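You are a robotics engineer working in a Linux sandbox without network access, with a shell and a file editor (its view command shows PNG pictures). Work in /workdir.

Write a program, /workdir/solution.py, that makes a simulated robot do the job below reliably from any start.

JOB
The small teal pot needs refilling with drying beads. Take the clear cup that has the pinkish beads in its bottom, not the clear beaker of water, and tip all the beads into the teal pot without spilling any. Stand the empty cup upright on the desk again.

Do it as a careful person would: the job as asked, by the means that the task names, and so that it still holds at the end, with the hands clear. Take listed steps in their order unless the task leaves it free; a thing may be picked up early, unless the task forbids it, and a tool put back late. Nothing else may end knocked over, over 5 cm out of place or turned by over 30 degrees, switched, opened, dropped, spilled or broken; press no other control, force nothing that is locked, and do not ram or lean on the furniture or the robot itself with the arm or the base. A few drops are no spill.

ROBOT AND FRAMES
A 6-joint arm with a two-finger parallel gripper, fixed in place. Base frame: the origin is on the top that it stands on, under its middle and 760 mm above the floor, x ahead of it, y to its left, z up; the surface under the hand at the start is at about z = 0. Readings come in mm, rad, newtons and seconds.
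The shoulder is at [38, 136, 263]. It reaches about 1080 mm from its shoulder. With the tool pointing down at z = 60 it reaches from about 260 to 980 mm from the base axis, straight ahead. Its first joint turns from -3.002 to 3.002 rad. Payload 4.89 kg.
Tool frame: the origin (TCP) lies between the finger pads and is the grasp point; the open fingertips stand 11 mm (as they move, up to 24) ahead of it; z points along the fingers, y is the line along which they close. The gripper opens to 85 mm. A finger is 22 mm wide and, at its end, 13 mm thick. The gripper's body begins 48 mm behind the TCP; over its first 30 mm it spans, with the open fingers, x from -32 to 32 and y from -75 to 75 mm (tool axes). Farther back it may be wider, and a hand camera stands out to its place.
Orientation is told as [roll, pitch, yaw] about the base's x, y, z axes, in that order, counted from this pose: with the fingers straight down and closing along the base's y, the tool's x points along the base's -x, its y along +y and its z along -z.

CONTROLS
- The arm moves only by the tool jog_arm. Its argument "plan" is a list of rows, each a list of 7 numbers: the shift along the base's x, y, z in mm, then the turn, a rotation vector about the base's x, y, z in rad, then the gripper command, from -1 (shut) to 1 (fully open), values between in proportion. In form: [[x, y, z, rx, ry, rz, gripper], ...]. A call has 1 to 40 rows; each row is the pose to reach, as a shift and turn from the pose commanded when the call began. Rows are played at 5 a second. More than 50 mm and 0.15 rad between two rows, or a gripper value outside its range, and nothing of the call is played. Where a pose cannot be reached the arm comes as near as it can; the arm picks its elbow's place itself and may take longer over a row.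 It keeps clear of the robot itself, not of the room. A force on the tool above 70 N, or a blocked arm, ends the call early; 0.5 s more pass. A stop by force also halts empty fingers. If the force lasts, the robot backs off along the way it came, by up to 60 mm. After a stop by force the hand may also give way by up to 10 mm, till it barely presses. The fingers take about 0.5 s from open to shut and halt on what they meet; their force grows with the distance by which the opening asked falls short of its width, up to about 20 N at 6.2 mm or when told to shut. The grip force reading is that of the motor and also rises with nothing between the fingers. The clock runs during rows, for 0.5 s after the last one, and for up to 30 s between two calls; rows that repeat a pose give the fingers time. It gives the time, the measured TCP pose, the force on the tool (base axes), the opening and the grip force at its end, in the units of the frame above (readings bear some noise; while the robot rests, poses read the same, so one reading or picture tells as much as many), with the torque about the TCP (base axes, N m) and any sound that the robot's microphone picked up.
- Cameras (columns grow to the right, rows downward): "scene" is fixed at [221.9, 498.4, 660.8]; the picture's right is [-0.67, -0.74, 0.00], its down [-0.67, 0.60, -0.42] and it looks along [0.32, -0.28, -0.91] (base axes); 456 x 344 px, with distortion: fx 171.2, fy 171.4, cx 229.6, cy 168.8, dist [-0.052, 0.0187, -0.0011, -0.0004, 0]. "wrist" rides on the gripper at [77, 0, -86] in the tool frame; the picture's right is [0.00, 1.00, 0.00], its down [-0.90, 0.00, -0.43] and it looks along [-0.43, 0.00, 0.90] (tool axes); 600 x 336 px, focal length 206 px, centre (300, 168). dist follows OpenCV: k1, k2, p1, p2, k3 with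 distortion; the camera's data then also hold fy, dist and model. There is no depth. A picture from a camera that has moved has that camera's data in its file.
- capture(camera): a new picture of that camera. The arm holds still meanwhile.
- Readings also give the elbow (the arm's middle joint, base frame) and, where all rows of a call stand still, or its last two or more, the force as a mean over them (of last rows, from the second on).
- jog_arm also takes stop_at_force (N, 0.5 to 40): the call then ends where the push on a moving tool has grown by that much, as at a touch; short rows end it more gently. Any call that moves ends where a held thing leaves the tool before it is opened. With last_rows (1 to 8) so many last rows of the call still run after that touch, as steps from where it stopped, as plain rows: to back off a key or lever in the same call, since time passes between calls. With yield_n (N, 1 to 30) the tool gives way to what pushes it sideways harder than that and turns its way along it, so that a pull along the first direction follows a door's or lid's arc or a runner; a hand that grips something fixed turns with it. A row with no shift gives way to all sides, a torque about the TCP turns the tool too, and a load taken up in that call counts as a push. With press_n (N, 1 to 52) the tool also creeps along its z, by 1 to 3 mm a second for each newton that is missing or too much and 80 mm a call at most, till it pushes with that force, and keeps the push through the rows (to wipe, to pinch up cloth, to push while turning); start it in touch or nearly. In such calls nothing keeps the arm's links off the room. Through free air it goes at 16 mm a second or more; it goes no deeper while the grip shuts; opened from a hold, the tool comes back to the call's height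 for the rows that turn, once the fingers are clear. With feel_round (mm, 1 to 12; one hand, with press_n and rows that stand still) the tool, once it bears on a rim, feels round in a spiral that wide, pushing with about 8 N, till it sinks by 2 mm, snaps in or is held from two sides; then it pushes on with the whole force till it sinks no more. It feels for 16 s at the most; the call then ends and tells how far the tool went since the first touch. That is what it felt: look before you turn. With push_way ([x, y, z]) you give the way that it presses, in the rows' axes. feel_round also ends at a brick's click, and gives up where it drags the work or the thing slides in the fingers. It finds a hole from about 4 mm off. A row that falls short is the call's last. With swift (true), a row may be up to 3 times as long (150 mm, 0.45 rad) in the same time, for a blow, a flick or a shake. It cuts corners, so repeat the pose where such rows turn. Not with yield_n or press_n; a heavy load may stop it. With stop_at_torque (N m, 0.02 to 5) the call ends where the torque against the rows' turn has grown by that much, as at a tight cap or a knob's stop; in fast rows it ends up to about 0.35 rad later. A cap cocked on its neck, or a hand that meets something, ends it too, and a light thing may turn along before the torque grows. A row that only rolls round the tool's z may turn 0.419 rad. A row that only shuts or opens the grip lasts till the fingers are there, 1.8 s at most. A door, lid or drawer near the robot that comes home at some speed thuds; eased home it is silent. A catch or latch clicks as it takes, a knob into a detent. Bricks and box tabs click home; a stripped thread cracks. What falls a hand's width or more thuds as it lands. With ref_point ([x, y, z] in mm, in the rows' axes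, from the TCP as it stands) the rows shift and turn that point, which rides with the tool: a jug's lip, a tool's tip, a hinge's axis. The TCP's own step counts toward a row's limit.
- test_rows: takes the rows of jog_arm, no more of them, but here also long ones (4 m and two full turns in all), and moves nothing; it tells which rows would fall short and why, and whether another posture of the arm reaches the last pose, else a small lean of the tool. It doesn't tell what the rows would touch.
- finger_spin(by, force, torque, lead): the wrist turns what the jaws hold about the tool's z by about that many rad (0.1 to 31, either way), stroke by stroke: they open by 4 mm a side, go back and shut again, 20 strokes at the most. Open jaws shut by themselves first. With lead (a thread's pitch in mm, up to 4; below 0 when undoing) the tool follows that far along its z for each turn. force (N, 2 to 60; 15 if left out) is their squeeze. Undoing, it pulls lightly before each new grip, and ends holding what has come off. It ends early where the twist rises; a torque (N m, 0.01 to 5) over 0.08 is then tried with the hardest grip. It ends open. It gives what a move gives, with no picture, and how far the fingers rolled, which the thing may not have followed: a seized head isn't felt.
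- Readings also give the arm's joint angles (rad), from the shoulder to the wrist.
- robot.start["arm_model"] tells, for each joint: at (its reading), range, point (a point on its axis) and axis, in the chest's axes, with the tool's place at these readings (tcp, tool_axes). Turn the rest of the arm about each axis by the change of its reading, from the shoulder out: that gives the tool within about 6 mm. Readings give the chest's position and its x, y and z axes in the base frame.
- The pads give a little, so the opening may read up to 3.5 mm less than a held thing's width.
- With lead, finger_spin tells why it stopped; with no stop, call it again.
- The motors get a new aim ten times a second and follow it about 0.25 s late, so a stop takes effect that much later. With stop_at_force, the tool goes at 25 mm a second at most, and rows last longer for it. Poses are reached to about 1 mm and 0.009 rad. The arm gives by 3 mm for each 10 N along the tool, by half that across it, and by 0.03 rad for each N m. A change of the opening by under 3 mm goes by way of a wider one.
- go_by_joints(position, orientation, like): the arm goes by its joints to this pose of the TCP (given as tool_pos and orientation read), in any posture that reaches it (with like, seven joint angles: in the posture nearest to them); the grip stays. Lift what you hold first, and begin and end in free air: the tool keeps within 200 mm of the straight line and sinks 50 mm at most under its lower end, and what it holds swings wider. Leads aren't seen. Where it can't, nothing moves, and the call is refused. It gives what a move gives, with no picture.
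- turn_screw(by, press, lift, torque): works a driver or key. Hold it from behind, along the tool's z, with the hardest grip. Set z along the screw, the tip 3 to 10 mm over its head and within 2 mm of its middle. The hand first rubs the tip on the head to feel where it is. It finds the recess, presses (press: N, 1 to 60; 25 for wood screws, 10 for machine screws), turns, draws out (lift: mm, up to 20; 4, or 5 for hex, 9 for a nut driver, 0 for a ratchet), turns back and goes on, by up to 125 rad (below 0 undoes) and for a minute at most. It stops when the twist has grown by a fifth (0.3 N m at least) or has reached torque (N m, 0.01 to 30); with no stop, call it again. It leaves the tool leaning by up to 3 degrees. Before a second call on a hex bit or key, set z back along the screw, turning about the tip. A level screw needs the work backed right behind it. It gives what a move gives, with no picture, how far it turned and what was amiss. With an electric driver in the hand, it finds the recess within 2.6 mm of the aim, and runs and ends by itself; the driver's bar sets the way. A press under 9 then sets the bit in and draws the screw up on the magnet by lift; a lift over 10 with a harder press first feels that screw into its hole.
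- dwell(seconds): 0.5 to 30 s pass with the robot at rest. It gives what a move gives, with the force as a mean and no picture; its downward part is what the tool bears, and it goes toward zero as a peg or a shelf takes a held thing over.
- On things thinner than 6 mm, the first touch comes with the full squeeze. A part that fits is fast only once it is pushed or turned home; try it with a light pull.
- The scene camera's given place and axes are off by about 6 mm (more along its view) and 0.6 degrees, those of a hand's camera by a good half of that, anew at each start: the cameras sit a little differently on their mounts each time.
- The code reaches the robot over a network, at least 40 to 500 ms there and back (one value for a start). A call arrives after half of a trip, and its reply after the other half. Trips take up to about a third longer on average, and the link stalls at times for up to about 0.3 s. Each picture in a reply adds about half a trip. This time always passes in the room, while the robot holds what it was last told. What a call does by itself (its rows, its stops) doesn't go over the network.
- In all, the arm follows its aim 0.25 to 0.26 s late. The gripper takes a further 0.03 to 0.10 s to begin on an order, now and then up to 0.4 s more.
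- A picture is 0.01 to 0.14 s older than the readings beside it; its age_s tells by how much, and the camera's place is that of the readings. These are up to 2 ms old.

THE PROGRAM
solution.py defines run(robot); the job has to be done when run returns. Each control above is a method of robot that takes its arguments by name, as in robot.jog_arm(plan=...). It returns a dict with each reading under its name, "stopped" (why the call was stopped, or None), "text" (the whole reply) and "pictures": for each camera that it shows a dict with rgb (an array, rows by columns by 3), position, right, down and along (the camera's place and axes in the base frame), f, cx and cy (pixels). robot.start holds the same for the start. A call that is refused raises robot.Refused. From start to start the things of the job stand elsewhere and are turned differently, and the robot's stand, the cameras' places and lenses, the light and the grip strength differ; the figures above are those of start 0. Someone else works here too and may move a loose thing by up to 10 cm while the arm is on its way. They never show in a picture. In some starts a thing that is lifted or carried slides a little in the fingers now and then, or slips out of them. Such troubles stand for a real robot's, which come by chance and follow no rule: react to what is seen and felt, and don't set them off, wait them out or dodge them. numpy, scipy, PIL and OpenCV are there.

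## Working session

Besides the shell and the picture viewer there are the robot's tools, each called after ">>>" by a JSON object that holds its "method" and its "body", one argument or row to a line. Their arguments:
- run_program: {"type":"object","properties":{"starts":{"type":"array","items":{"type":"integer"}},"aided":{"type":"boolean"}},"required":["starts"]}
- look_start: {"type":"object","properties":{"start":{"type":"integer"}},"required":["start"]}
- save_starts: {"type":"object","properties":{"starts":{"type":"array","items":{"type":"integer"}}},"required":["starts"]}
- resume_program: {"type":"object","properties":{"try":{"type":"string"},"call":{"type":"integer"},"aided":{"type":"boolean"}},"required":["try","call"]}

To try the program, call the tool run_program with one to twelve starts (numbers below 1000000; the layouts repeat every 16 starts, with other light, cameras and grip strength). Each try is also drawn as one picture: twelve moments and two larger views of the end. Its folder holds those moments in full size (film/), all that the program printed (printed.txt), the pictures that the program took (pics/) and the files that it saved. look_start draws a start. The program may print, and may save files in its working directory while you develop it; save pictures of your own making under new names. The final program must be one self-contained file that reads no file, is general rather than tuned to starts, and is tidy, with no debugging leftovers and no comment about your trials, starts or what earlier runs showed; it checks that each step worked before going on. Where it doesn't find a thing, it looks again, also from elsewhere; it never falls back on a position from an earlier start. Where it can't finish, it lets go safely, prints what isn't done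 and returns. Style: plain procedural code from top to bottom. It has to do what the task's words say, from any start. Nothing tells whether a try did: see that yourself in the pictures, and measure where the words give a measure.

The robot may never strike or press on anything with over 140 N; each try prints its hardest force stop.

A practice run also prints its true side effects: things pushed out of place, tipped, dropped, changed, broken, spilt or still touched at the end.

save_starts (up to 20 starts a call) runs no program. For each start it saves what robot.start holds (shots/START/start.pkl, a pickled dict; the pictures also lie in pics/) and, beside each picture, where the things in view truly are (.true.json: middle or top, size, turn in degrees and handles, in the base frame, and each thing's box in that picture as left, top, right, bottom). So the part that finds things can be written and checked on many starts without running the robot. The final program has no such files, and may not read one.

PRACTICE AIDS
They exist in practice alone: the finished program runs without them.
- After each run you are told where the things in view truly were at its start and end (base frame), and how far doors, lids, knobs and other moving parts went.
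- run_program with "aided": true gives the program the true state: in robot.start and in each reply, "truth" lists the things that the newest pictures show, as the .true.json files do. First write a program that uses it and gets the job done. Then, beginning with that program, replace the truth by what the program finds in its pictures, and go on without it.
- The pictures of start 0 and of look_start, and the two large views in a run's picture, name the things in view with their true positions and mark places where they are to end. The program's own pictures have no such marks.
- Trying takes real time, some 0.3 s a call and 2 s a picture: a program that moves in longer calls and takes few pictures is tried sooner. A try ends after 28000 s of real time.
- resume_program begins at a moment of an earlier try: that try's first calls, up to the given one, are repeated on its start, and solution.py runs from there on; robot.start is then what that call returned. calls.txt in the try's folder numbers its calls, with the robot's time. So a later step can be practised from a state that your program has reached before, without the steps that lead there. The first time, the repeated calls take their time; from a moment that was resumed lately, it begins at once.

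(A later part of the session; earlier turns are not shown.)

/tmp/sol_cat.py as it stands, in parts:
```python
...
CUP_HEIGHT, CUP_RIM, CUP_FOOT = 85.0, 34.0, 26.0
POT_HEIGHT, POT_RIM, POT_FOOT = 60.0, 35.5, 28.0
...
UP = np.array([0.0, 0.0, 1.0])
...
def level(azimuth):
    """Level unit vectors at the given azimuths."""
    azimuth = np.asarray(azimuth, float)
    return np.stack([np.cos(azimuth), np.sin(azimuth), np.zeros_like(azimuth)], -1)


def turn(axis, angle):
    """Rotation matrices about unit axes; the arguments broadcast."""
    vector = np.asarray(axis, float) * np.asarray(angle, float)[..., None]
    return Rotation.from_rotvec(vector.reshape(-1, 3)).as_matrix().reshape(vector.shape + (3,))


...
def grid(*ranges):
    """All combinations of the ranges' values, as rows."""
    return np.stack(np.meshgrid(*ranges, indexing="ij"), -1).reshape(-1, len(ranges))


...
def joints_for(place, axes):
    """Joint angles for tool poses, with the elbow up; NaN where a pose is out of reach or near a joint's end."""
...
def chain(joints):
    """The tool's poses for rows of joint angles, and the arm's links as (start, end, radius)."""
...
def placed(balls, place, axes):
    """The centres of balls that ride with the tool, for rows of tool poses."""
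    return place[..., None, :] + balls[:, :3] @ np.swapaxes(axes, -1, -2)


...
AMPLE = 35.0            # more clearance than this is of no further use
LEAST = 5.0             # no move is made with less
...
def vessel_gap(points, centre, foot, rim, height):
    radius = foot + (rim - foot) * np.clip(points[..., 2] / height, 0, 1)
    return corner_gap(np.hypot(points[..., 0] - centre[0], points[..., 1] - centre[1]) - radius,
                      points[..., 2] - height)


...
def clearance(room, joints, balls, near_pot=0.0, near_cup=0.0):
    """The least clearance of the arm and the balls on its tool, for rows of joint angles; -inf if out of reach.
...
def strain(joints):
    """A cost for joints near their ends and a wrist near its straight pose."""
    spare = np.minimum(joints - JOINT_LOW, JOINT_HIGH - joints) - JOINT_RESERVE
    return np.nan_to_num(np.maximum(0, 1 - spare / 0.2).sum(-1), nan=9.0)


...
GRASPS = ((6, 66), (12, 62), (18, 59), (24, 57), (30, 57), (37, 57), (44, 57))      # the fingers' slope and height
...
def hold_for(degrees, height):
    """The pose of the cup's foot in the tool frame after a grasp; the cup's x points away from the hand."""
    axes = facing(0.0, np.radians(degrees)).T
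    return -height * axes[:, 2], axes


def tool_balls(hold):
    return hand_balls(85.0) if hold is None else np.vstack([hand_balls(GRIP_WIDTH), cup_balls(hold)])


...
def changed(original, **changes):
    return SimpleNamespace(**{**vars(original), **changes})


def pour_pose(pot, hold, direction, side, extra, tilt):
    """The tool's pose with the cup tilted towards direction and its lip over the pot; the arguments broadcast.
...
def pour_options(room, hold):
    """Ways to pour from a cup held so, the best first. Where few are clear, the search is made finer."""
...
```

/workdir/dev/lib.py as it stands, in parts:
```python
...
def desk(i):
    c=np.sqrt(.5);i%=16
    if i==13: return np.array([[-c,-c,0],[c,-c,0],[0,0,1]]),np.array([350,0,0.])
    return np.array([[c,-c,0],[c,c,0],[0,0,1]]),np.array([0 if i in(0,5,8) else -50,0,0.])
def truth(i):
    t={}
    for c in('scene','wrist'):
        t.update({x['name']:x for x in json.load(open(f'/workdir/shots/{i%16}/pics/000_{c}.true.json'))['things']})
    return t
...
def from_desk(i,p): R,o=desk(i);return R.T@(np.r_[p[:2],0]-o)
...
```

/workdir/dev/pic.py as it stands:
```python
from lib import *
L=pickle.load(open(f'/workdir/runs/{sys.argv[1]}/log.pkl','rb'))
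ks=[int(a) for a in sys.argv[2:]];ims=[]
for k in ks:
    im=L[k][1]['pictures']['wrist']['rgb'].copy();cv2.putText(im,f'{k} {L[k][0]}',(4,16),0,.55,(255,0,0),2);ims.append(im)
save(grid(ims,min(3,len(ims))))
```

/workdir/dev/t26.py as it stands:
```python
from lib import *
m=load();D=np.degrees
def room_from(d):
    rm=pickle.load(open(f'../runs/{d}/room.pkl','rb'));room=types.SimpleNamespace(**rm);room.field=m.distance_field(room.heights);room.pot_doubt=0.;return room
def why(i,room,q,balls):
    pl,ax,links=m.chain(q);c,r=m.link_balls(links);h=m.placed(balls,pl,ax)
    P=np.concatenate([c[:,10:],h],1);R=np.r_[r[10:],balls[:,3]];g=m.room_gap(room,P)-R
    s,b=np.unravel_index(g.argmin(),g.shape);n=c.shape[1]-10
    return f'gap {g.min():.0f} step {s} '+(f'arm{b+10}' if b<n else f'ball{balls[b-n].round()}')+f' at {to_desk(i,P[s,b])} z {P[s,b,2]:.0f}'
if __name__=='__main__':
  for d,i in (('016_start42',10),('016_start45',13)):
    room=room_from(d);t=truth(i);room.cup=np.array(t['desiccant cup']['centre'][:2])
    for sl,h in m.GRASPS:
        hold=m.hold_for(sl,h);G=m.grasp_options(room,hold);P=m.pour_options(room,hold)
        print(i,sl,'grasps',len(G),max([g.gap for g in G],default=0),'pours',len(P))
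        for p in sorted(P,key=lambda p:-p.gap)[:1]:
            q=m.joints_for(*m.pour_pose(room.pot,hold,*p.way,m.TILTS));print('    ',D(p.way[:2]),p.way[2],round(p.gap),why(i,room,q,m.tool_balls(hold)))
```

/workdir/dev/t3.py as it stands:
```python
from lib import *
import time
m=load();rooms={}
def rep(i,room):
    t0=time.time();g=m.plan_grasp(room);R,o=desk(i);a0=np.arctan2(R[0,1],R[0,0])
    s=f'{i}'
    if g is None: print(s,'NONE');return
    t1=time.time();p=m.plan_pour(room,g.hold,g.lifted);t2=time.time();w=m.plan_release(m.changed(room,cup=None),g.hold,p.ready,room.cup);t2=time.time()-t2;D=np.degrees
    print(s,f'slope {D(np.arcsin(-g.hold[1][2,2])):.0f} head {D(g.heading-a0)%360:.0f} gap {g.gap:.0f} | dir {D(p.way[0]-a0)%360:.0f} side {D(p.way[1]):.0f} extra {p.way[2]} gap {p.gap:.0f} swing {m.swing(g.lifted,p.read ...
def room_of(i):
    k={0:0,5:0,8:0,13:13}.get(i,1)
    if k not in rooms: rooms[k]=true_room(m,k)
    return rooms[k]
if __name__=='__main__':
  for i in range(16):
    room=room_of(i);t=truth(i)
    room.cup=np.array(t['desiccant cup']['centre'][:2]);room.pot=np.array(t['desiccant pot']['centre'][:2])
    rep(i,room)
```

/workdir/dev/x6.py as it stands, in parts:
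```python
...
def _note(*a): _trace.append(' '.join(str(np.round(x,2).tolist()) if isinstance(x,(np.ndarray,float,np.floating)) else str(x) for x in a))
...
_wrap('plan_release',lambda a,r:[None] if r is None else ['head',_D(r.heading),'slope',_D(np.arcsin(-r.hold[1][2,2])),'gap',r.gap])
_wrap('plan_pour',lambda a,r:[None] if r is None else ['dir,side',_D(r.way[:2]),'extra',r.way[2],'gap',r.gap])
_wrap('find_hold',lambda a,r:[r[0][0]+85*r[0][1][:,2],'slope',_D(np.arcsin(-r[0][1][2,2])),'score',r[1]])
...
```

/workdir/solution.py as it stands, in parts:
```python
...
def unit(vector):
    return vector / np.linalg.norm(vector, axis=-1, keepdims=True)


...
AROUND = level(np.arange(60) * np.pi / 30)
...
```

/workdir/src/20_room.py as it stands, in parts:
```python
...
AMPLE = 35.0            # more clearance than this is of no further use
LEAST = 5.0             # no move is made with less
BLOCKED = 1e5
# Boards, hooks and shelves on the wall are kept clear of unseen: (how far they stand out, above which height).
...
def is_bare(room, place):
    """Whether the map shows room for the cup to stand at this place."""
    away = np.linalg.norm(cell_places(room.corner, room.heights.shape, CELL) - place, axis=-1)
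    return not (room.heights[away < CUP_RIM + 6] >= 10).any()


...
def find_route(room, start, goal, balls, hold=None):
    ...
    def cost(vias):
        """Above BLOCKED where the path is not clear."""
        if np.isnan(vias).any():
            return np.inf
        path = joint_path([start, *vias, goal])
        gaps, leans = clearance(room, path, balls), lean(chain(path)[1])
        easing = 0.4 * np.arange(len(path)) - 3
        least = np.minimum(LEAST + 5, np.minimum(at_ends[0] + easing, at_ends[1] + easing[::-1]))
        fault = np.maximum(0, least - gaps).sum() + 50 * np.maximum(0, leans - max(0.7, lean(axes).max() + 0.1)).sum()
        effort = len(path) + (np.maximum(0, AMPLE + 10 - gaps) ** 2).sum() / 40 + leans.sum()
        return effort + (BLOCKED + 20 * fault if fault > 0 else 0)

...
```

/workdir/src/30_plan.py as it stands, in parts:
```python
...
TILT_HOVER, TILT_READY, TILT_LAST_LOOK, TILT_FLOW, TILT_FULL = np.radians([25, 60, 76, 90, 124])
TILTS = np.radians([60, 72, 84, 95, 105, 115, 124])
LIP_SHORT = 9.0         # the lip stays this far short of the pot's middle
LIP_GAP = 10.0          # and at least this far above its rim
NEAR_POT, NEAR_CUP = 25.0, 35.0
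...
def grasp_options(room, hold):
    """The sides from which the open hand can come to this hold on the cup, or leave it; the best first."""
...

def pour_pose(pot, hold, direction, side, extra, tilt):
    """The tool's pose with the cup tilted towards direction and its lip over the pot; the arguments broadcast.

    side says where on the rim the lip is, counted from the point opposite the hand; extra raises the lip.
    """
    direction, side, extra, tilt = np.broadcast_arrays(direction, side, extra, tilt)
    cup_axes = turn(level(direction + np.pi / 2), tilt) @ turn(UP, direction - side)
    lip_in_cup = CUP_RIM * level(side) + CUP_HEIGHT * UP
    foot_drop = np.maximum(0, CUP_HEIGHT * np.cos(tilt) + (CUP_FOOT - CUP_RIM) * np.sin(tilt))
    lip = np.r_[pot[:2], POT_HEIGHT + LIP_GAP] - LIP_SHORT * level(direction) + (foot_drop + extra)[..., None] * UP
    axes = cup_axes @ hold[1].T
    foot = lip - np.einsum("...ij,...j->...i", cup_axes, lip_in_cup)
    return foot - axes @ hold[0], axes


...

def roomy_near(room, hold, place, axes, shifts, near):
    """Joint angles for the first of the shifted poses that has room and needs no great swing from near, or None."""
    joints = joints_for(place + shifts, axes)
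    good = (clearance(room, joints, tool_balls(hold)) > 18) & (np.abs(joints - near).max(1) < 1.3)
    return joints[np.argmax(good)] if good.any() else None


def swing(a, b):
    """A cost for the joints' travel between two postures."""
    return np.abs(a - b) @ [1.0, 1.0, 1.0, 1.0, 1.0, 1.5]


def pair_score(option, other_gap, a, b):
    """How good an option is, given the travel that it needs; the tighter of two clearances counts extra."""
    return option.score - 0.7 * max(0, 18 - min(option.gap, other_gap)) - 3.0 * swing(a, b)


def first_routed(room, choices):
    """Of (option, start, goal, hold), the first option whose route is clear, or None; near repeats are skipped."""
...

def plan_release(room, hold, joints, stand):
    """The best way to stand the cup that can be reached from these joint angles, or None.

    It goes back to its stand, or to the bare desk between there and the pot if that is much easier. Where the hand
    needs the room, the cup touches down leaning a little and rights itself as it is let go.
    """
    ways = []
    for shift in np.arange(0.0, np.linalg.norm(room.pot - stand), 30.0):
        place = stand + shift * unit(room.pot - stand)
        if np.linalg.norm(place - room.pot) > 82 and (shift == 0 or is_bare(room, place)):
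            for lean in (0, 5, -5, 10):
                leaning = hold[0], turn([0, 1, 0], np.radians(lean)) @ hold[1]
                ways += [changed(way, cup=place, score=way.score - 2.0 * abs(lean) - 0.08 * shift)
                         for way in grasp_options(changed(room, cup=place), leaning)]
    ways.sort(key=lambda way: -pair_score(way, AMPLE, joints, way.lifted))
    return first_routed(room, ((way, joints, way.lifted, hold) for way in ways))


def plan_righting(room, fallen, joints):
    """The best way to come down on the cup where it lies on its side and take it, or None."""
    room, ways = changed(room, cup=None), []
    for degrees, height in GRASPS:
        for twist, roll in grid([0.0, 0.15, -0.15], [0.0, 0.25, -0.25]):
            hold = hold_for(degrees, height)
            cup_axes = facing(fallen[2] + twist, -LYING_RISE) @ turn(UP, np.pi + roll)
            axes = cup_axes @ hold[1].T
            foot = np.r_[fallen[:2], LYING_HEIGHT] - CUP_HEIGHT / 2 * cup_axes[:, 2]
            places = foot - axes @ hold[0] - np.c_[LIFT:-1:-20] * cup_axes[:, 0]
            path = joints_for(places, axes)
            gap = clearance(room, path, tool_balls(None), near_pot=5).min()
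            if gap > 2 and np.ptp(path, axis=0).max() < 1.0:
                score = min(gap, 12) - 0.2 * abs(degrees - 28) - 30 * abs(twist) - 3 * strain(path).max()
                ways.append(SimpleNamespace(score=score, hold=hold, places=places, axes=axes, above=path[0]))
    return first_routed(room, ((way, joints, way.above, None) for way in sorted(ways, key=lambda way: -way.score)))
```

```bash
cd /workdir/dev && cat > t40.py <<'E'
from t3 import *
import t26
t26.m=m
D=np.degrees
for i,p in ((0,(-33,621)),(13,(-41,611)),(1,(-51,606)),(1,(-25,600)),(1,(-35,620))):
    room=m.changed(room_of(i));room.pot=from_desk(i,p)[:2];print(i,p);R,o=desk(i);a0=np.arctan2(R[0,1],R[0,0])
    m.LEAST=-10
    for sl,h in m.GRASPS[::2]+((52,57),):
        hold=m.hold_for(sl,h);P=m.pour_options(room,hold)
        for q in sorted(P,key=lambda p:-p.gap)[:1]:
            J=m.joints_for(*m.pour_pose(room.pot,hold,*q.way,m.TILTS));print('  ',sl,f'dir {D(q.way[0]-a0)%360:.0f} side {D(q.way[1]):.0f} extra {q.way[2]:.0f} gap {q.gap:.0f}',t26.why(i,room,J,m.tool_balls(hold)))
E
python t40.py
```

```text
0 (-33, 621)
   6 dir 125 side 65 extra 13 gap 2 gap 2 step 0 ball[-34.  10.  28.   4.] at [ 30.5 575.2] z 119
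   18 dir 138 side 45 extra 0 gap -8 gap -8 step 0 ball[-5. 39. 12.  8.] at [ 39.1 602.6] z 136
13 (-41, 611)
   6 dir 125 side 70 extra 0 gap 0 gap 0 step 6 arm19 at [-111.2  582.8] z 247
   18 dir 135 side 75 extra 0 gap 0 gap 2 step 0 ball[-23.  18.  27.   4.] at [ 32.  569.5] z 118
   30 dir 175 side 30 extra 0 gap -5 gap -5 step 0 ball[  0.  14. -90.  37.] at [  5. 580.] z 208
1 (-51, 606)
   6 dir 128 side 65 extra 13 gap 21 gap 21 step 0 ball[ 5. 39. 12.  8.] at [  4.1 580.5] z 167
   18 dir 138 side 40 extra 5 gap 7 gap 7 step 0 ball[-5. 39. 12.  8.] at [ 21.1 589.9] z 138
   30 dir 142 side 40 extra 5 gap 3 gap 3 step 6 ball[ 82.   0. -96.  23.] at [-149.  649.] z 79
   44 dir 168 side 20 extra 5 gap -4 gap -4 step 0 ball[-23.   0.  54.   4.] at [ 34.9 596.4] z 80
1 (-25, 600)
   6 dir 335 side -50 extra 24 gap 9 gap 9 step 1 ball[-61. -16.  23.   4.] at [-104.1  662.5] z 122
   18 dir 328 side -50 extra 11 gap 0 gap 0 step 0 ball[-51. -22.  26.   4.] at [-101.3  671.3] z 114
1 (-35, 620)
   6 dir 345 side -65 extra 13 gap 4 gap 4 step 1 ball[-60.  -9.  28.   4.] at [-122.8  667.6] z 108
   18 dir 138 side 40 extra 0 gap -8 gap -8 step 0 ball[-5. 39. 12.  8.] at [ 37.1 603.9] z 133
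   30 dir 145 side 40 extra 0 gap -8 gap -8 step 0 ball[-5. 39. 12.  8.] at [ 41.1 609. ] z 132
```

```bash
cd /workdir && cp src/30_plan.py dev/30_plan.bak && python - <<'E'
p='src/30_plan.py';s=open(p).read()
a=s.index('def pour_pose');b=s.index('def roomy_near')
new='''def pour_pose(pot, hold, direction, side, extra, ahead, tilt):
    """The tool's pose with the cup tilted towards direction and its lip over the pot; the arguments broadcast.

    side says where on the rim the lip is, counted from the point opposite the hand; extra and ahead shift the lip.
    """
    direction, side, extra, ahead, tilt = np.broadcast_arrays(direction, side, extra, ahead, tilt)
    cup_axes = turn(level(direction + np.pi / 2), tilt) @ turn(UP, direction - side)
    lip_in_cup = CUP_RIM * level(side) + CUP_HEIGHT * UP
    foot_drop = np.maximum(0, CUP_HEIGHT * np.cos(tilt) + (CUP_FOOT - CUP_RIM) * np.sin(tilt))
    height = POT_HEIGHT + LIP_GAP + foot_drop + extra
    lip = np.r_[pot[:2], 0] + (ahead - LIP_SHORT)[..., None] * level(direction) + height[..., None] * UP
    axes = cup_axes @ hold[1].T
    foot = lip - np.einsum("...ij,...j->...i", cup_axes, lip_in_cup)
    return foot - axes @ hold[0], axes


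def rate_pours(room, hold, ways):
    """For rows of (direction, side, extra, ahead): a score, the least clearance and the first tilt's joint angles."""
    joints = joints_for(*pour_pose(room.pot, hold, *ways.T[..., None], TILTS))
    gaps = np.where(np.abs(np.diff(joints, axis=1)).max((1, 2)) < 0.8, np.inf, -np.inf)
    balls, room = tool_balls(hold), changed(room, cup=None)
    for step in reversed(range(len(TILTS))):
        alive = gaps > -20
        place, axes, _ = chain(joints[alive, step])
        over_pot = vessel_gap(placed(balls, place, axes), room.pot, POT_FOOT, POT_RIM, POT_HEIGHT) - balls[:, 3]
        gap = clearance(room, joints[alive, step], balls, near_pot=NEAR_POT)
        gaps[alive] = np.minimum(gaps[alive], np.where(over_pot.min(-1) > 6.0, gap, np.minimum(gap, 0.0)))
    scores = np.minimum(gaps, 22) + 0.15 * np.minimum(gaps, AMPLE) - np.abs(ways) @ [0, 3, 0.4, 0.6]
    return scores - 6 * strain(joints).max(-1), gaps, joints[:, 0]


def pour_options(room, hold):
    """Ways to pour from a cup held so, the best first. Where few are clear, the search is made finer."""
    step = np.array([np.radians(10), np.radians(15), 8.0, 12.0])
    ways = step * grid(np.arange(36), np.arange(-6, 7), np.arange(4), [0])
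    scores, gaps, ready = rate_pours(room, hold, ways)
    for _ in range(2):
        if (gaps > 18).sum() < 20:
            best = np.unique(ways[np.argsort(-scores)[:20]], axis=0)
            near = (best[:, None] + step / 3 * grid(*[[-1, 0, 1]] * 4)).reshape(-1, 4)
            ways = np.unique(np.vstack([ways[gaps > LEAST], near[(near[:, 2] >= 0) & (near[:, 2] <= 24)]]).round(4), axis=0)
            scores, gaps, ready = rate_pours(room, hold, ways)
    return [SimpleNamespace(score=scores[i], gap=gaps[i], hold=hold, way=ways[i], ready=ready[i])
            for i in np.argsort(-scores) if gaps[i] > LEAST]


'''
s=s[:a]+new+s[b:];open(p,'w').write(s)
E
cd dev; sed -i 's/extra {q.way\[2\]:.0f}/extra {q.way[2]:.0f} ahead {q.way[3]:.0f}/; s/+((52,57),)//' t40.py; time python t40.py
```

```text
0 (-33, 621)
   6 dir 345 side -65 extra 16 ahead -4 gap 2 gap 2 step 1 ball[-60.  -9.  28.   4.] at [-124.7  669.7] z 111
   18 dir 142 side 45 extra 0 ahead 8 gap -4 gap -4 step 0 ball[-46.   0.  39.   4.] at [ 40.6 583.8] z 80
   30 dir 175 side 35 extra 0 ahead 8 gap -5 gap -5 step 0 ball[  0.  14. -90.  37.] at [  3.2 584.5] z 206
   44 dir 175 side 15 extra 0 ahead 8 gap -9 gap -9 step 0 ball[-46.   9. -93.  16.] at [ 29.1 598.6] z 221
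13 (-41, 611)
   6 dir 128 side 75 extra 13 ahead 8 gap 11 gap 11 step 0 ball[-34.  10.  28.   4.] at [ 21.3 573.3] z 123
   18 dir 135 side 80 extra 13 ahead 0 gap 2 gap 2 step 0 ball[-21.  10.  32.   4.] at [ 31.4 574.1] z 125
   30 dir 172 side 35 extra 0 ahead 4 gap -4 gap -4 step 0 ball[-35.   0.  47.   4.] at [ 43.5 612.1] z 78
   44 dir 192 side 20 extra 11 ahead 8 gap -5 gap -5 step 0 ball[-46.  -9. -93.  16.] at [ 26.2 581.7] z 225
1 (-51, 606)
   6 dir 128 side 65 extra 13 ahead 0 gap 21 gap 21 step 0 ball[ 5. 39. 12.  8.] at [  4.1 580.5] z 167
   18 dir 138 side 55 extra 11 ahead 8 gap 12 gap 12 step 0 ball[-47.   9.  38.   4.] at [ 28.7 565.5] z 100
   30 dir 142 side 40 extra 5 ahead 0 gap 3 gap 3 step 6 ball[ 82.   0. -96.  23.] at [-149.  649.] z 79
   44 dir 172 side 15 extra 0 ahead 0 gap -4 gap -4 step 0 ball[-23.   0.  54.   4.] at [ 34.7 599.5] z 75
1 (-25, 600)
   6 dir 338 side -60 extra 16 ahead -8 gap 11 gap 11 step 6 ball[ 82.   0. -96.  23.] at [ 27.6 498.1] z 110
   18 dir 332 side -55 extra 11 ahead 0 gap 3 gap 3 step 6 arm19 at [117.6 284.5] z 96
   30 dir 138 side 40 extra 0 ahead 0 gap -8 gap -8 step 0 ball[-5. 39. 12.  8.] at [ 49.3 580.3] z 132
   44 dir 165 side 20 extra 0 ahead 8 gap -8 gap -8 step 0 ball[-5. 39. 12.  8.] at [ 39.7 622.1] z 123
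1 (-35, 620)
   6 dir 345 side -65 extra 13 ahead 8 gap 6 gap 6 step 1 ball[-60.  -9.  28.   4.] at [-115.1  665.5] z 108
   18 dir 145 side 40 extra 0 ahead 8 gap -4 gap -4 step 0 ball[-46.   0.  39.   4.] at [ 39.2 586.3] z 79
   30 dir 155 side 40 extra 0 ahead 8 gap -4 gap -4 step 0 ball[-35.   0.  47.   4.] at [ 43.9 599.7] z 79
real	0m22.616s
user	0m16.301s
sys	0m6.488s
```

```bash
cd /workdir && grep -h plan_pour runs/01[4-9]*/trace.txt runs/02*/trace.txt | grep -o "extra [0-9.]*" | sort | uniq -c; python - <<'E'
p='src/30_plan.py';s=open(p).read()
a=s.index('    for _ in range(2):\n        if (gaps > 18)');b=s.index('    return [SimpleNamespace(score=scores[i], gap=gaps[i], hold=hold, way=')
s=s[:a]+'''    for _ in range(2):
        if (gaps > 18).sum() < 20:
            near = (ways[np.argsort(-scores)[:20], None] + step / 3 * grid(*[[-1, 0, 1]] * 4)).reshape(-1, 4)
            near[:, 2] = np.clip(near[:, 2], 0, 3 * step[2])
            ways = np.unique(np.vstack([ways[gaps > LEAST], near]).round(3), axis=0)
            scores, gaps, ready = rate_pours(room, hold, ways)
'''+s[b:]
s=s.replace('''    return option.score - 0.7 * max(0, 18 - min(option.gap, other_gap)) - 3.0 * swing(a, b)''','''    gap = min(option.gap, other_gap)
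    return option.score - 0.7 * max(0, 18 - gap) - 3.0 * max(0, 8 - gap) - 3.0 * swing(a, b)''')
a=s.index('def plan_release');b=s.index('def plan_righting')
s=s[:a]+'''def plan_release(room, hold, joints, stand):
    """The best way to stand the cup that can be reached from these joint angles, or None.

    It goes back to its stand, or to the bare desk between there and the pot if that is much easier, or else beside
    its stand. Where the hand needs the room, the cup touches down leaning a little and rights itself when let go.
    """
    towards_pot = np.c_[0:np.linalg.norm(room.pot - stand):30.0] * unit(room.pot - stand)
    for shifts in (towards_pot, np.vstack([45 * AROUND[::10, :2], 90 * AROUND[::6, :2]])):
        ways = []
        for shift, place in zip(np.linalg.norm(shifts, axis=1), stand + shifts):
            if np.linalg.norm(place - room.pot) > 82 and (shift == 0 or is_bare(room, place)):
                for lean in (0, 5, -5, 10):
                    leaning = hold[0], turn([0, 1, 0], np.radians(lean)) @ hold[1]
                    ways += [changed(way, cup=place, score=way.score - 2.0 * abs(lean) - 0.08 * shift)
                             for way in grasp_options(changed(room, cup=place), leaning)]
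        ways.sort(key=lambda way: -pair_score(way, AMPLE, joints, way.lifted))
        best = first_routed(room, ((way, joints, way.lifted, hold) for way in ways))
        if best is not None:
            return best
    return None


'''+s[b:]
open(p,'w').write(s)
p='src/20_room.py';s=open(p).read()
s=s.replace('''LEAST = 5.0             # no move is made with less
''','''LEAST = 2.0             # no move is made with less
LEAST_ON_ROUTE = 10.0
''').replace('np.minimum(LEAST + 5,','np.minimum(LEAST_ON_ROUTE,')
open(p,'w').write(s)
p='src/30_plan.py';s=open(p).read()
s=s.replace('if gap > 2 and np.ptp','if gap > LEAST and np.ptp');open(p,'w').write(s)
E
cat > dev/x10.py <<'E'


# ---- development only: force the lip's offsets
_pp=plan_pour;_mine=[]
def plan_pour(room,hold,joints):
    p=_pp(room,hold,joints)
    if not _mine: _mine.append([(24.,8.),(24.,-8.),(0.,8.),(0.,-8.)][int(np.argmin([np.linalg.norm(room.pot-x) for x in ([288,357],[221,332],[252,352],[240,425])]))])
    p.way=np.r_[p.way[:2],_mine[0]];p.ready=joints_for(*pour_pose(room.pot,hold,*p.way,TILT_READY));_note('forced',p.way,'False')
    return p
E
sed -i "s/'extra',r.way\[2\]/'extra',r.way[2:]/" dev/x6.py; cat src/*.py dev/x6.py dev/x10.py > solution.py; python - <<'E'
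import sys;sys.path.insert(0,'dev')
from lib import *
for i in range(16): print(i,truth(i)['desiccant pot']['centre'],end='; ')
E
```

```text
     25 extra 0.0
      2 extra 13.33
      6 extra 15.0
      3 extra 16.0
      3 extra 24.0
      3 extra 5.33
      4 extra 7.0
      5 extra 8.0
0 [120.0, 554.0, 30.0]; 1 [288.0, 357.0, 30.0]; 2 [226.0, 392.0, 30.0]; 3 [257.0, 397.0, 30.0]; 4 [220.0, 332.0, 30.0]; 5 [223.0, 450.0, 30.0]; 6 [248.0, 466.0, 30.0]; 7 [252.0, 352.0, 30.0]; 8 [182.0, 426.0, 30.0]; 9 [308.0, 387.0, 30.0]; 10 [433.0, 444.0, 30.0]; 11 [395.0, 451.0, 30.0]; 12 [239.0, 363.0, 30.0]; 13 [675.0, -145.0, 30.0]; 14 [403.0, 454.0, 30.0]; 15 [191.0, 372.0, 30.0]; 
```

```bash
cd /workdir && sed -i 's/(\[288,357\],\[221,332\],\[252,352\],\[240,425\])/([288,357],[221,332],[252,352],[223,450])/' dev/x10.py && cat src/*.py dev/x6.py dev/x10.py > solution.py
```

```text
(no output)
```

>>> {"method": "run_program", "body": {
  "starts": [81,84,87,85,89],
  "aided": true
}}

```text
start 81: the program ran to its end; ended at 186 s after 63 calls; force stops 0; side effects: none; picture: runs/023_start81/film.png
truly, at the start (base frame, mm): desiccant cup middle [149.0, 434.0, 43.0], turned 125.0 degrees; desiccant pot middle [288.0, 357.0, 30.0], turned 102.0 degrees; spray bottle trigger middle [501.0, 355.0, 225.0], turned to -0.0 degrees (shut 0.0, open 20.0); masking tape middle [423.0, 470.0, 515.0], turned 124.0 degrees; spray bottle middle [527.0, 329.0, 135.0], turned -45.0 degrees; safety goggles middle [416.0, 465.0, 679.0], turned 135.0 degrees; water beaker middle [435.0, 230.0, 55.0], turned -45.0 degrees; brush cup middle [368.0, 297.0, 38.0], turned -45.0 degrees; dryer lid middle [549.0, 40.0, 124.0], turned to -0.0 degrees (shut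 0.0, open 95.0); failed print middle [345.0, 529.0, 11.0], turned -27.0 degrees; scrap tray middle [322.0, 555.0, 18.0], turned -45.0 degrees; failed print middle [320.0, 554.0, 10.0], turned -36.0 degrees; filament dryer middle [555.0, 46.0, 36.0], turned -45.0 degrees
truly, at the end (base frame, mm): desiccant cup middle [151.0, 427.0, 43.0], turned 128.0 degrees; desiccant pot middle [288.0, 357.0, 30.0], turned 102.0 degrees; brush cup middle [368.0, 297.0, 38.0], turned -45.0 degrees; failed print middle [345.0, 529.0, 11.0], turned -27.0 degrees; failed print middle [320.0, 554.0, 10.0], turned -36.0 degrees; scrap tray middle [322.0, 555.0, 18.0], turned -45.0 degrees; failed print middle [295.0, 579.0, 8.0], turned -45.0 degrees; spray bottle trigger middle [501.0, 355.0, 225.0], turned to -0.0 degrees (shut 0.0, open 20.0); sanding block middle [138.0, 237.0, 15.0], turned 35.0 degrees; pen pot middle [222.0, 640.0, 49.0], turned -45.0 degrees; water beaker middle [435.0, 230.0, 55.0], turned -45.0 degrees; spray bottle middle [527.0, 329.0, 135.0], turned -45.0 degrees; folded cleaning cloth middle [-14.0, 325.0, 10.0], turned -41.0 degrees; sponge middle [60.0, 159.0, 16.0]; bench scale middle [237.0, 96.0, 9.0], turned -45.0 degrees; masking tape middle [423.0, 470.0, 515.0], turned 124.0 degrees
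truly, parts that move: spray bottle trigger turns from 0 (shut) to 20 (open) degrees: -0 at the start, -0 to -0 on the way, -0 at the end; dryer lid turns from 0 (shut) to 95 (open) degrees: -0 at the start, -0 to -0 on the way, -0 at the end; bench scale tare button slides from 0 (shut) to 2 (open) mm: -0 at the start, -0 to -0 on the way, -0 at the end
The beads are in the pot and the empty cup stands upright.

start 84: the program ran to its end; ended at 155 s after 62 calls; force stops 0; side effects: none; picture: runs/023_start84/film.png
truly, at the start (base frame, mm): desiccant cup middle [238.0, 473.0, 43.0], turned -50.0 degrees; desiccant pot middle [220.0, 332.0, 30.0], turned -27.0 degrees; masking tape middle [423.0, 470.0, 515.0], turned 124.0 degrees; spray bottle trigger middle [501.0, 355.0, 225.0], turned to -0.0 degrees (shut 0.0, open 20.0); water beaker middle [435.0, 230.0, 55.0], turned -45.0 degrees; brush cup middle [368.0, 297.0, 38.0], turned -45.0 degrees; spray bottle middle [527.0, 329.0, 135.0], turned -45.0 degrees; dryer lid middle [549.0, 40.0, 124.0], turned to -0.0 degrees (shut 0.0, open 95.0); bench scale middle [237.0, 96.0, 9.0], turned -45.0 degrees
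truly, at the end (base frame, mm): desiccant cup middle [238.0, 472.0, 43.0], turned -55.0 degrees; desiccant pot middle [220.0, 332.0, 30.0], turned -27.0 degrees; sanding block middle [138.0, 237.0, 15.0], turned 35.0 degrees; brush cup middle [368.0, 297.0, 38.0], turned -45.0 degrees; folded cleaning cloth middle [-14.0, 325.0, 10.0], turned -41.0 degrees; sponge middle [60.0, 159.0, 16.0]; bench scale middle [237.0, 96.0, 9.0], turned -45.0 degrees; failed print middle [345.0, 529.0, 11.0], turned -27.0 degrees; water beaker middle [435.0, 230.0, 55.0], turned -45.0 degrees; failed print middle [320.0, 554.0, 10.0], turned -36.0 degrees; scrap tray middle [322.0, 555.0, 18.0], turned -45.0 degrees; failed print middle [295.0, 579.0, 8.0], turned -45.0 degrees; spray bottle trigger middle [501.0, 355.0, 225.0], turned to -0.0 degrees (shut 0.0, open 20.0); pen pot middle [222.0, 640.0, 49.0], turned -45.0 degrees; spray bottle middle [527.0, 329.0, 135.0], turned -45.0 degrees; bench scale tare button middle [215.0, -4.0, 19.0], slid to -0.0 (shut 0.0, open 2.0)
truly, parts that move: spray bottle trigger turns from 0 (shut) to 20 (open) degrees: -0 at the start, -0 to -0 on the way, -0 at the end; dryer lid turns from 0 (shut) to 95 (open) degrees: -0 at the start, -0 to -0 on the way, -0 at the end; bench scale tare button slides from 0 (shut) to 2 (open) mm: -0 at the start, -0 to -0 on the way, -0 at the end
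The beads are in the pot and the empty cup stands upright.

start 87: the program ran to its end; ended at 198 s after 70 calls; force stops 0; side effects: none; picture: runs/023_start87/film.png
truly, at the start (base frame, mm): desiccant cup middle [136.0, 550.0, 43.0], turned 147.0 degrees; desiccant pot middle [252.0, 352.0, 30.0], turned -12.0 degrees; spray bottle trigger middle [501.0, 355.0, 225.0], turned to -0.0 degrees (shut 0.0, open 20.0); pen pot middle [223.0, 640.0, 49.0], turned -45.0 degrees; scrap tray middle [322.0, 555.0, 18.0], turned -45.0 degrees; failed print middle [320.0, 554.0, 10.0], turned -36.0 degrees; failed print middle [296.0, 578.0, 8.0], turned -45.0 degrees; failed print middle [345.0, 529.0, 11.0], turned -27.0 degrees; brush cup middle [368.0, 297.0, 38.0], turned -45.0 degrees; spray bottle middle [527.0, 329.0, 135.0], turned -45.0 degrees; sanding block middle [138.0, 237.0, 15.0], turned 35.0 degrees; water beaker middle [435.0, 230.0, 55.0], turned -45.0 degrees
truly, at the end (base frame, mm): desiccant cup middle [138.0, 548.0, 43.0], turned 131.0 degrees; desiccant pot middle [252.0, 352.0, 30.0], turned -12.0 degrees; brush cup middle [368.0, 297.0, 38.0], turned -45.0 degrees; sanding block middle [138.0, 237.0, 15.0], turned 35.0 degrees; water beaker middle [435.0, 230.0, 55.0], turned -45.0 degrees; bench scale middle [237.0, 95.0, 9.0], turned -45.0 degrees; spray bottle trigger middle [501.0, 355.0, 225.0], turned to -0.0 degrees (shut 0.0, open 20.0); sponge middle [60.0, 159.0, 16.0]; failed print middle [345.0, 529.0, 11.0], turned -27.0 degrees; folded cleaning cloth middle [-14.0, 325.0, 10.0], turned -41.0 degrees; spray bottle middle [527.0, 329.0, 135.0], turned -45.0 degrees; failed print middle [320.0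, 554.0, 10.0], turned -36.0 degrees; scrap tray middle [322.0, 555.0, 18.0], turned -45.0 degrees; failed print middle [296.0, 578.0, 8.0], turned -45.0 degrees; bench scale tare button middle [215.0, -4.0, 19.0], slid to -0.0 (shut 0.0, open 2.0); pen pot middle [223.0, 640.0, 49.0], turned -45.0 degrees
truly, parts that move: spray bottle trigger turns from 0 (shut) to 20 (open) degrees: -0 at the start, -0 to -0 on the way, -0 at the end; dryer lid turns from 0 (shut) to 95 (open) degrees: -0 at the start, -0 to -0 on the way, -0 at the end; bench scale tare button slides from 0 (shut) to 2 (open) mm: -0 at the start, -0 to -0 on the way, -0 at the end; dryer dial turns from 0 (shut) to 120 (open) degrees: 0 at the start, 0 to 0 on the way, 0 at the end
The beads are in the pot and the empty cup stands upright.

start 85: the program ran to its end; ended at 233 s after 96 calls; force stops 0; side effects: none; picture: runs/023_start85/film.png
truly, at the start (base frame, mm): desiccant cup middle [78.0, 526.0, 43.0], turned 61.0 degrees; desiccant pot middle [223.0, 450.0, 30.0], turned -77.0 degrees; folded cleaning cloth middle [-49.0, 361.0, 10.0], turned -41.0 degrees
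truly, at the end (base frame, mm): desiccant cup middle [106.0, 511.0, 43.0], turned 12.0 degrees; desiccant pot middle [223.0, 451.0, 30.0], turned -77.0 degrees; failed print middle [285.0, 589.0, 10.0], turned -36.0 degrees; scrap tray middle [286.0, 590.0, 18.0], turned -45.0 degrees; failed print middle [310.0, 564.0, 11.0], turned -27.0 degrees; failed print middle [260.0, 614.0, 8.0], turned -45.0 degrees; pen pot middle [187.0, 675.0, 49.0], turned -45.0 degrees; brush cup middle [332.0, 332.0, 38.0], turned -45.0 degrees; sanding block middle [102.0, 272.0, 15.0], turned 35.0 degrees; folded cleaning cloth middle [-49.0, 361.0, 10.0], turned -41.0 degrees; water beaker middle [400.0, 265.0, 55.0], turned -45.0 degrees; spray bottle middle [491.0, 364.0, 135.0], turned -45.0 degrees; sponge middle [25.0, 194.0, 16.0]; bench scale middle [202.0, 131.0, 9.0], turned -45.0 degrees
truly, parts that move: dryer lid turns from 0 (shut) to 95 (open) degrees: -0 at the start, -0 to -0 on the way, -0 at the end; bench scale tare button slides from 0 (shut) to 2 (open) mm: -0 at the start, -0 to -0 on the way, -0 at the end; spray bottle trigger turns from 0 (shut) to 20 (open) degrees: -0 at the start, -0 to -0 on the way, -0 at the end
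The beads are in the pot and the empty cup stands upright.

start 89: the program ran to its end; ended at 208 s after 70 calls; force stops 0; side effects: spilled 2 ml, and the words allow no drop; something was spilt; picture: runs/023_start89/film.png
truly, at the start (base frame, mm): desiccant cup middle [57.0, 493.0, 43.0], turned 98.0 degrees; desiccant pot middle [308.0, 387.0, 30.0], turned 86.0 degrees; masking tape middle [424.0, 470.0, 515.0], turned 124.0 degrees; spray bottle trigger middle [501.0, 355.0, 225.0], turned to -0.0 degrees (shut 0.0, open 20.0); brush cup middle [368.0, 297.0, 38.0], turned -45.0 degrees; spray bottle middle [527.0, 329.0, 135.0], turned -45.0 degrees; water beaker middle [435.0, 230.0, 55.0], turned -45.0 degrees; sanding block middle [138.0, 237.0, 15.0], turned 35.0 degrees; failed print middle [345.0, 529.0, 11.0], turned -27.0 degrees; failed print middle [320.0, 554.0, 10.0], turned -36.0 degrees; scrap tray middle [322.0, 555.0, 18.0], turned -45.0 degrees; bench scale middle [237.0, 95.0, 9.0], turned -45.0 degrees
truly, at the end (base frame, mm): desiccant cup middle [59.0, 493.0, 43.0], turned 97.0 degrees; desiccant pot middle [308.0, 387.0, 30.0], turned 86.0 degrees; brush cup middle [368.0, 297.0, 38.0], turned -45.0 degrees; spray bottle trigger middle [501.0, 355.0, 225.0], turned to -0.0 degrees (shut 0.0, open 20.0); failed print middle [345.0, 529.0, 11.0], turned -27.0 degrees; water beaker middle [435.0, 230.0, 55.0], turned -45.0 degrees; failed print middle [320.0, 554.0, 10.0], turned -36.0 degrees; scrap tray middle [322.0, 555.0, 18.0], turned -45.0 degrees; spray bottle middle [527.0, 329.0, 135.0], turned -45.0 degrees; failed print middle [296.0, 578.0, 8.0], turned -45.0 degrees; sanding block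 middle [138.0, 237.0, 15.0], turned 35.0 degrees; pen pot middle [223.0, 640.0, 49.0], turned -45.0 degrees; bench scale middle [237.0, 95.0, 9.0], turned -45.0 degrees; folded cleaning cloth middle [-14.0, 325.0, 10.0], turned -41.0 degrees; sponge middle [60.0, 159.0, 16.0]; masking tape middle [424.0, 470.0, 515.0], turned 124.0 degrees
truly, parts that move: spray bottle trigger turns from 0 (shut) to 20 (open) degrees: -0 at the start, -0 to -0 on the way, -0 at the end; dryer lid turns from 0 (shut) to 95 (open) degrees: -0 at the start, -0 to -0 on the way, -0 at the end; bench scale tare button slides from 0 (shut) to 2 (open) mm: -0 at the start, -0 to -0 on the way, -0 at the end; dryer dial turns from 0 (shut) to 120 (open) degrees: 0 at the start, 0 to 0 on the way, 0 at the end
The beads are in the pot and the empty cup stands upright.
```

```bash
cd /workdir && python dev/sm.py 023 | cut -c1-700
```

```text
023_start81 grasp slope 24 head 300 gap 35; w64.7; h(25,-10,23°,0.88); pour [210, -30] extra [0, 0] gap 20.39; forced [3.67, -0.52, 24, 8] False; h(26,-10,23°,0.98); w63.8; h(31,-11,24°,0.98); pour [210, -30] extra [0, 0] gap 19; forced [3.67, -0.52, 24, 8] False; h(31,-11,24°,0.98); h(31,-12,24°,0.96); release head 307 slope 24 gap 32; h(31,-14,32°,0.84); !stopped in row 12: the force on the tool cha; CUP@25[151.0, 427.0, 43.0, 0]; beads_in cup 0; beads_in pot 0.66
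023_start84 grasp slope 37 head 22 gap 24; w64.8; h(17,-12,35°,0.97); pour [70, 45] extra [8, 0] gap 24; forced [1.22, 0.79, 24, -8] False; h(21,-13,41°,0.86); pour [80, 45] extra [8, 0] gap 23; forced [1.4, 0.79, 24, -8] False; h(21,-13,40°,0.82); h(20,-13,42°,0.71); release head 22 slope 41 gap 32; w63.9; h(24,-18,42°,0.96); release head 22 slope 41 gap 27; h(25,-18,39°,0.95); !stopped in row 13: the force on the tool cha; beads_in cup 0; beads_in pot 0.72
023_start85 grasp slope 37 head 22 gap 42; w65.7; h(23,-16,35°,0.97); pour [90, 60] extra [16, 0] gap 26; forced [1.57, 1.05, 0, -8] False; h(23,-17,36°,0.97); w65.0; h(22,-18,50°,0.81); pour [100, 60] extra [24, 0] gap 23; forced [1.75, 1.05, 0, -8] False; h(26,-15,35°,0.75); pour [90, 60] extra [16, 0] gap 32; forced [1.57, 1.05, 0, -8] False; h(25,-16,37°,0.74); h(25,-16,35°,0.75); w64.0; release head 30 slope 35 gap 39; w0.1; !stopped in row 27: the held thing left the t; CUP@26[141.0, 576.0, 31.0, 87]; beads_in cup None; search_fallen [141.1, 575.6, 0.54] False; righting slope 12 score 3; w65.5; h(22,-5,13°,0.82); release head 7 slope 17 gap 25; w64.8; h(25,-5,13°,0.96); !stopped in row
023_start87 grasp slope 30 head 127 gap 30.99; w64.9; h(26,-12,30°,1.00); pour [110, 0] extra [8, 0] gap 23; forced [1.92, 0, 0, 8] False; w64.0; h(26,-11,30°,0.96); pour [110, 0] extra [8, 0] gap 23; forced [1.92, 0, 0, 8] False; h(24,-11,34°,0.80); h(24,-11,34°,0.81); release head 127 slope 30 gap 29; w62.3; h(34,-24,46°,1.00); release head 105 slope 46 gap 23; h(33,-25,47°,0.98); !stopped in row 12: the force on the tool cha; beads_in cup 0; beads_in pot 0.8
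023_start89 grasp slope 18 head 172 gap 26; w65.1; h(25,-6,18°,0.99); pour [226, -39] extra [5, 0] gap 21; forced [3.96, -0.7, 24, 8] False; h(26,-5,17°,0.95); pour [226, -44] extra [8, 0] gap 23; forced [3.96, -0.78, 24, 8] False; h(26,-5,17°,0.95); h(26,-5,18°,0.98); h(25,-5,18°,0.98); release head 172 slope 17 gap 24; h(25,-6,18°,0.99); w64.4; !stopped in row 12: the force on the tool cha; beads_in cup 0; beads_in pot 0.51
```

```bash
cd /workdir && tail -22 runs/023_start89/trace.txt | cut -c1-150; python dev/pic.py 023_start89 24 25 26 27 28 22
```

```text
find_hold [2s] [25.47, -2.45, -4.79] slope 18.13 score 0.98
in_place [0s] pot True
  jog 9 155.6 [324.0, 408.0, 129.0] w 65.1 f [0.2, -0.2, -1.0]  
  jog 40 164.3 [309.0, 392.0, 138.0] w 65.1 f [0.1, -0.3, -1.5]  
  jog 13 167.5 [308.0, 390.0, 138.0] w 65.1 f [0.3, -0.5, 0.1]  
  jog 19 172.0 [333.0, 417.0, 147.0] w 65.1 f [-0.1, -0.8, -0.3]  
plan_release [1s] head 172.5 slope 17.44 gap 24.74
  jog 35 180.7 [62.0, 492.0, 138.0] w 65.1 f [-0.6, 0.2, -0.3]  
  pic 26 put_down {'cup': [59.0, 493.0, 122.0, 1], 'pot': [308.0, 387.0, 30.0, 0]}
find_hold [1s] [25.36, -2.24, -5.52] slope 18.05 score 0.99
  jog 9 184.6 [62.0, 492.0, 77.0] w 65.1 f [-0.3, 0.1, -0.5]  
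  jog 20 187.7 [62.0, 492.0, 59.0] w 64.4 f [0.2, 1.2, 1.6] stopped in row 12: the force on the tool changed by as much as was asked; the commanded po
  jog 4 190.8 [62.0, 492.0, 59.0] w 85.2 f [0.7, 0.1, -0.5]  
  jog 11 193.7 [106.0, 486.0, 121.0] w 85.2 f [-0.5, 0.3, 0.1]  
  jog 23 199.6 [82.0, 560.0, 190.0] w 85.2 f [0.7, 0.2, 0.1]  
  pic 27 visit {'cup': [59.0, 493.0, 43.0, 0], 'pot': [308.0, 387.0, 30.0, 0]}
search_near [1s] cup [60.49, 490.83] 0.83
beads_in [2s] cup 0.0
  jog 29 208.1 [302.0, 381.0, 176.0] w 85.2 f [0.6, 0.3, -0.6]  
  pic 28 visit {'cup': [59.0, 493.0, 43.0, 0], 'pot': [308.0, 387.0, 30.0, 0]}
search_near [1s] pot [308.3, 385.89] 0.82
beads_in [1s] pot 0.51
```

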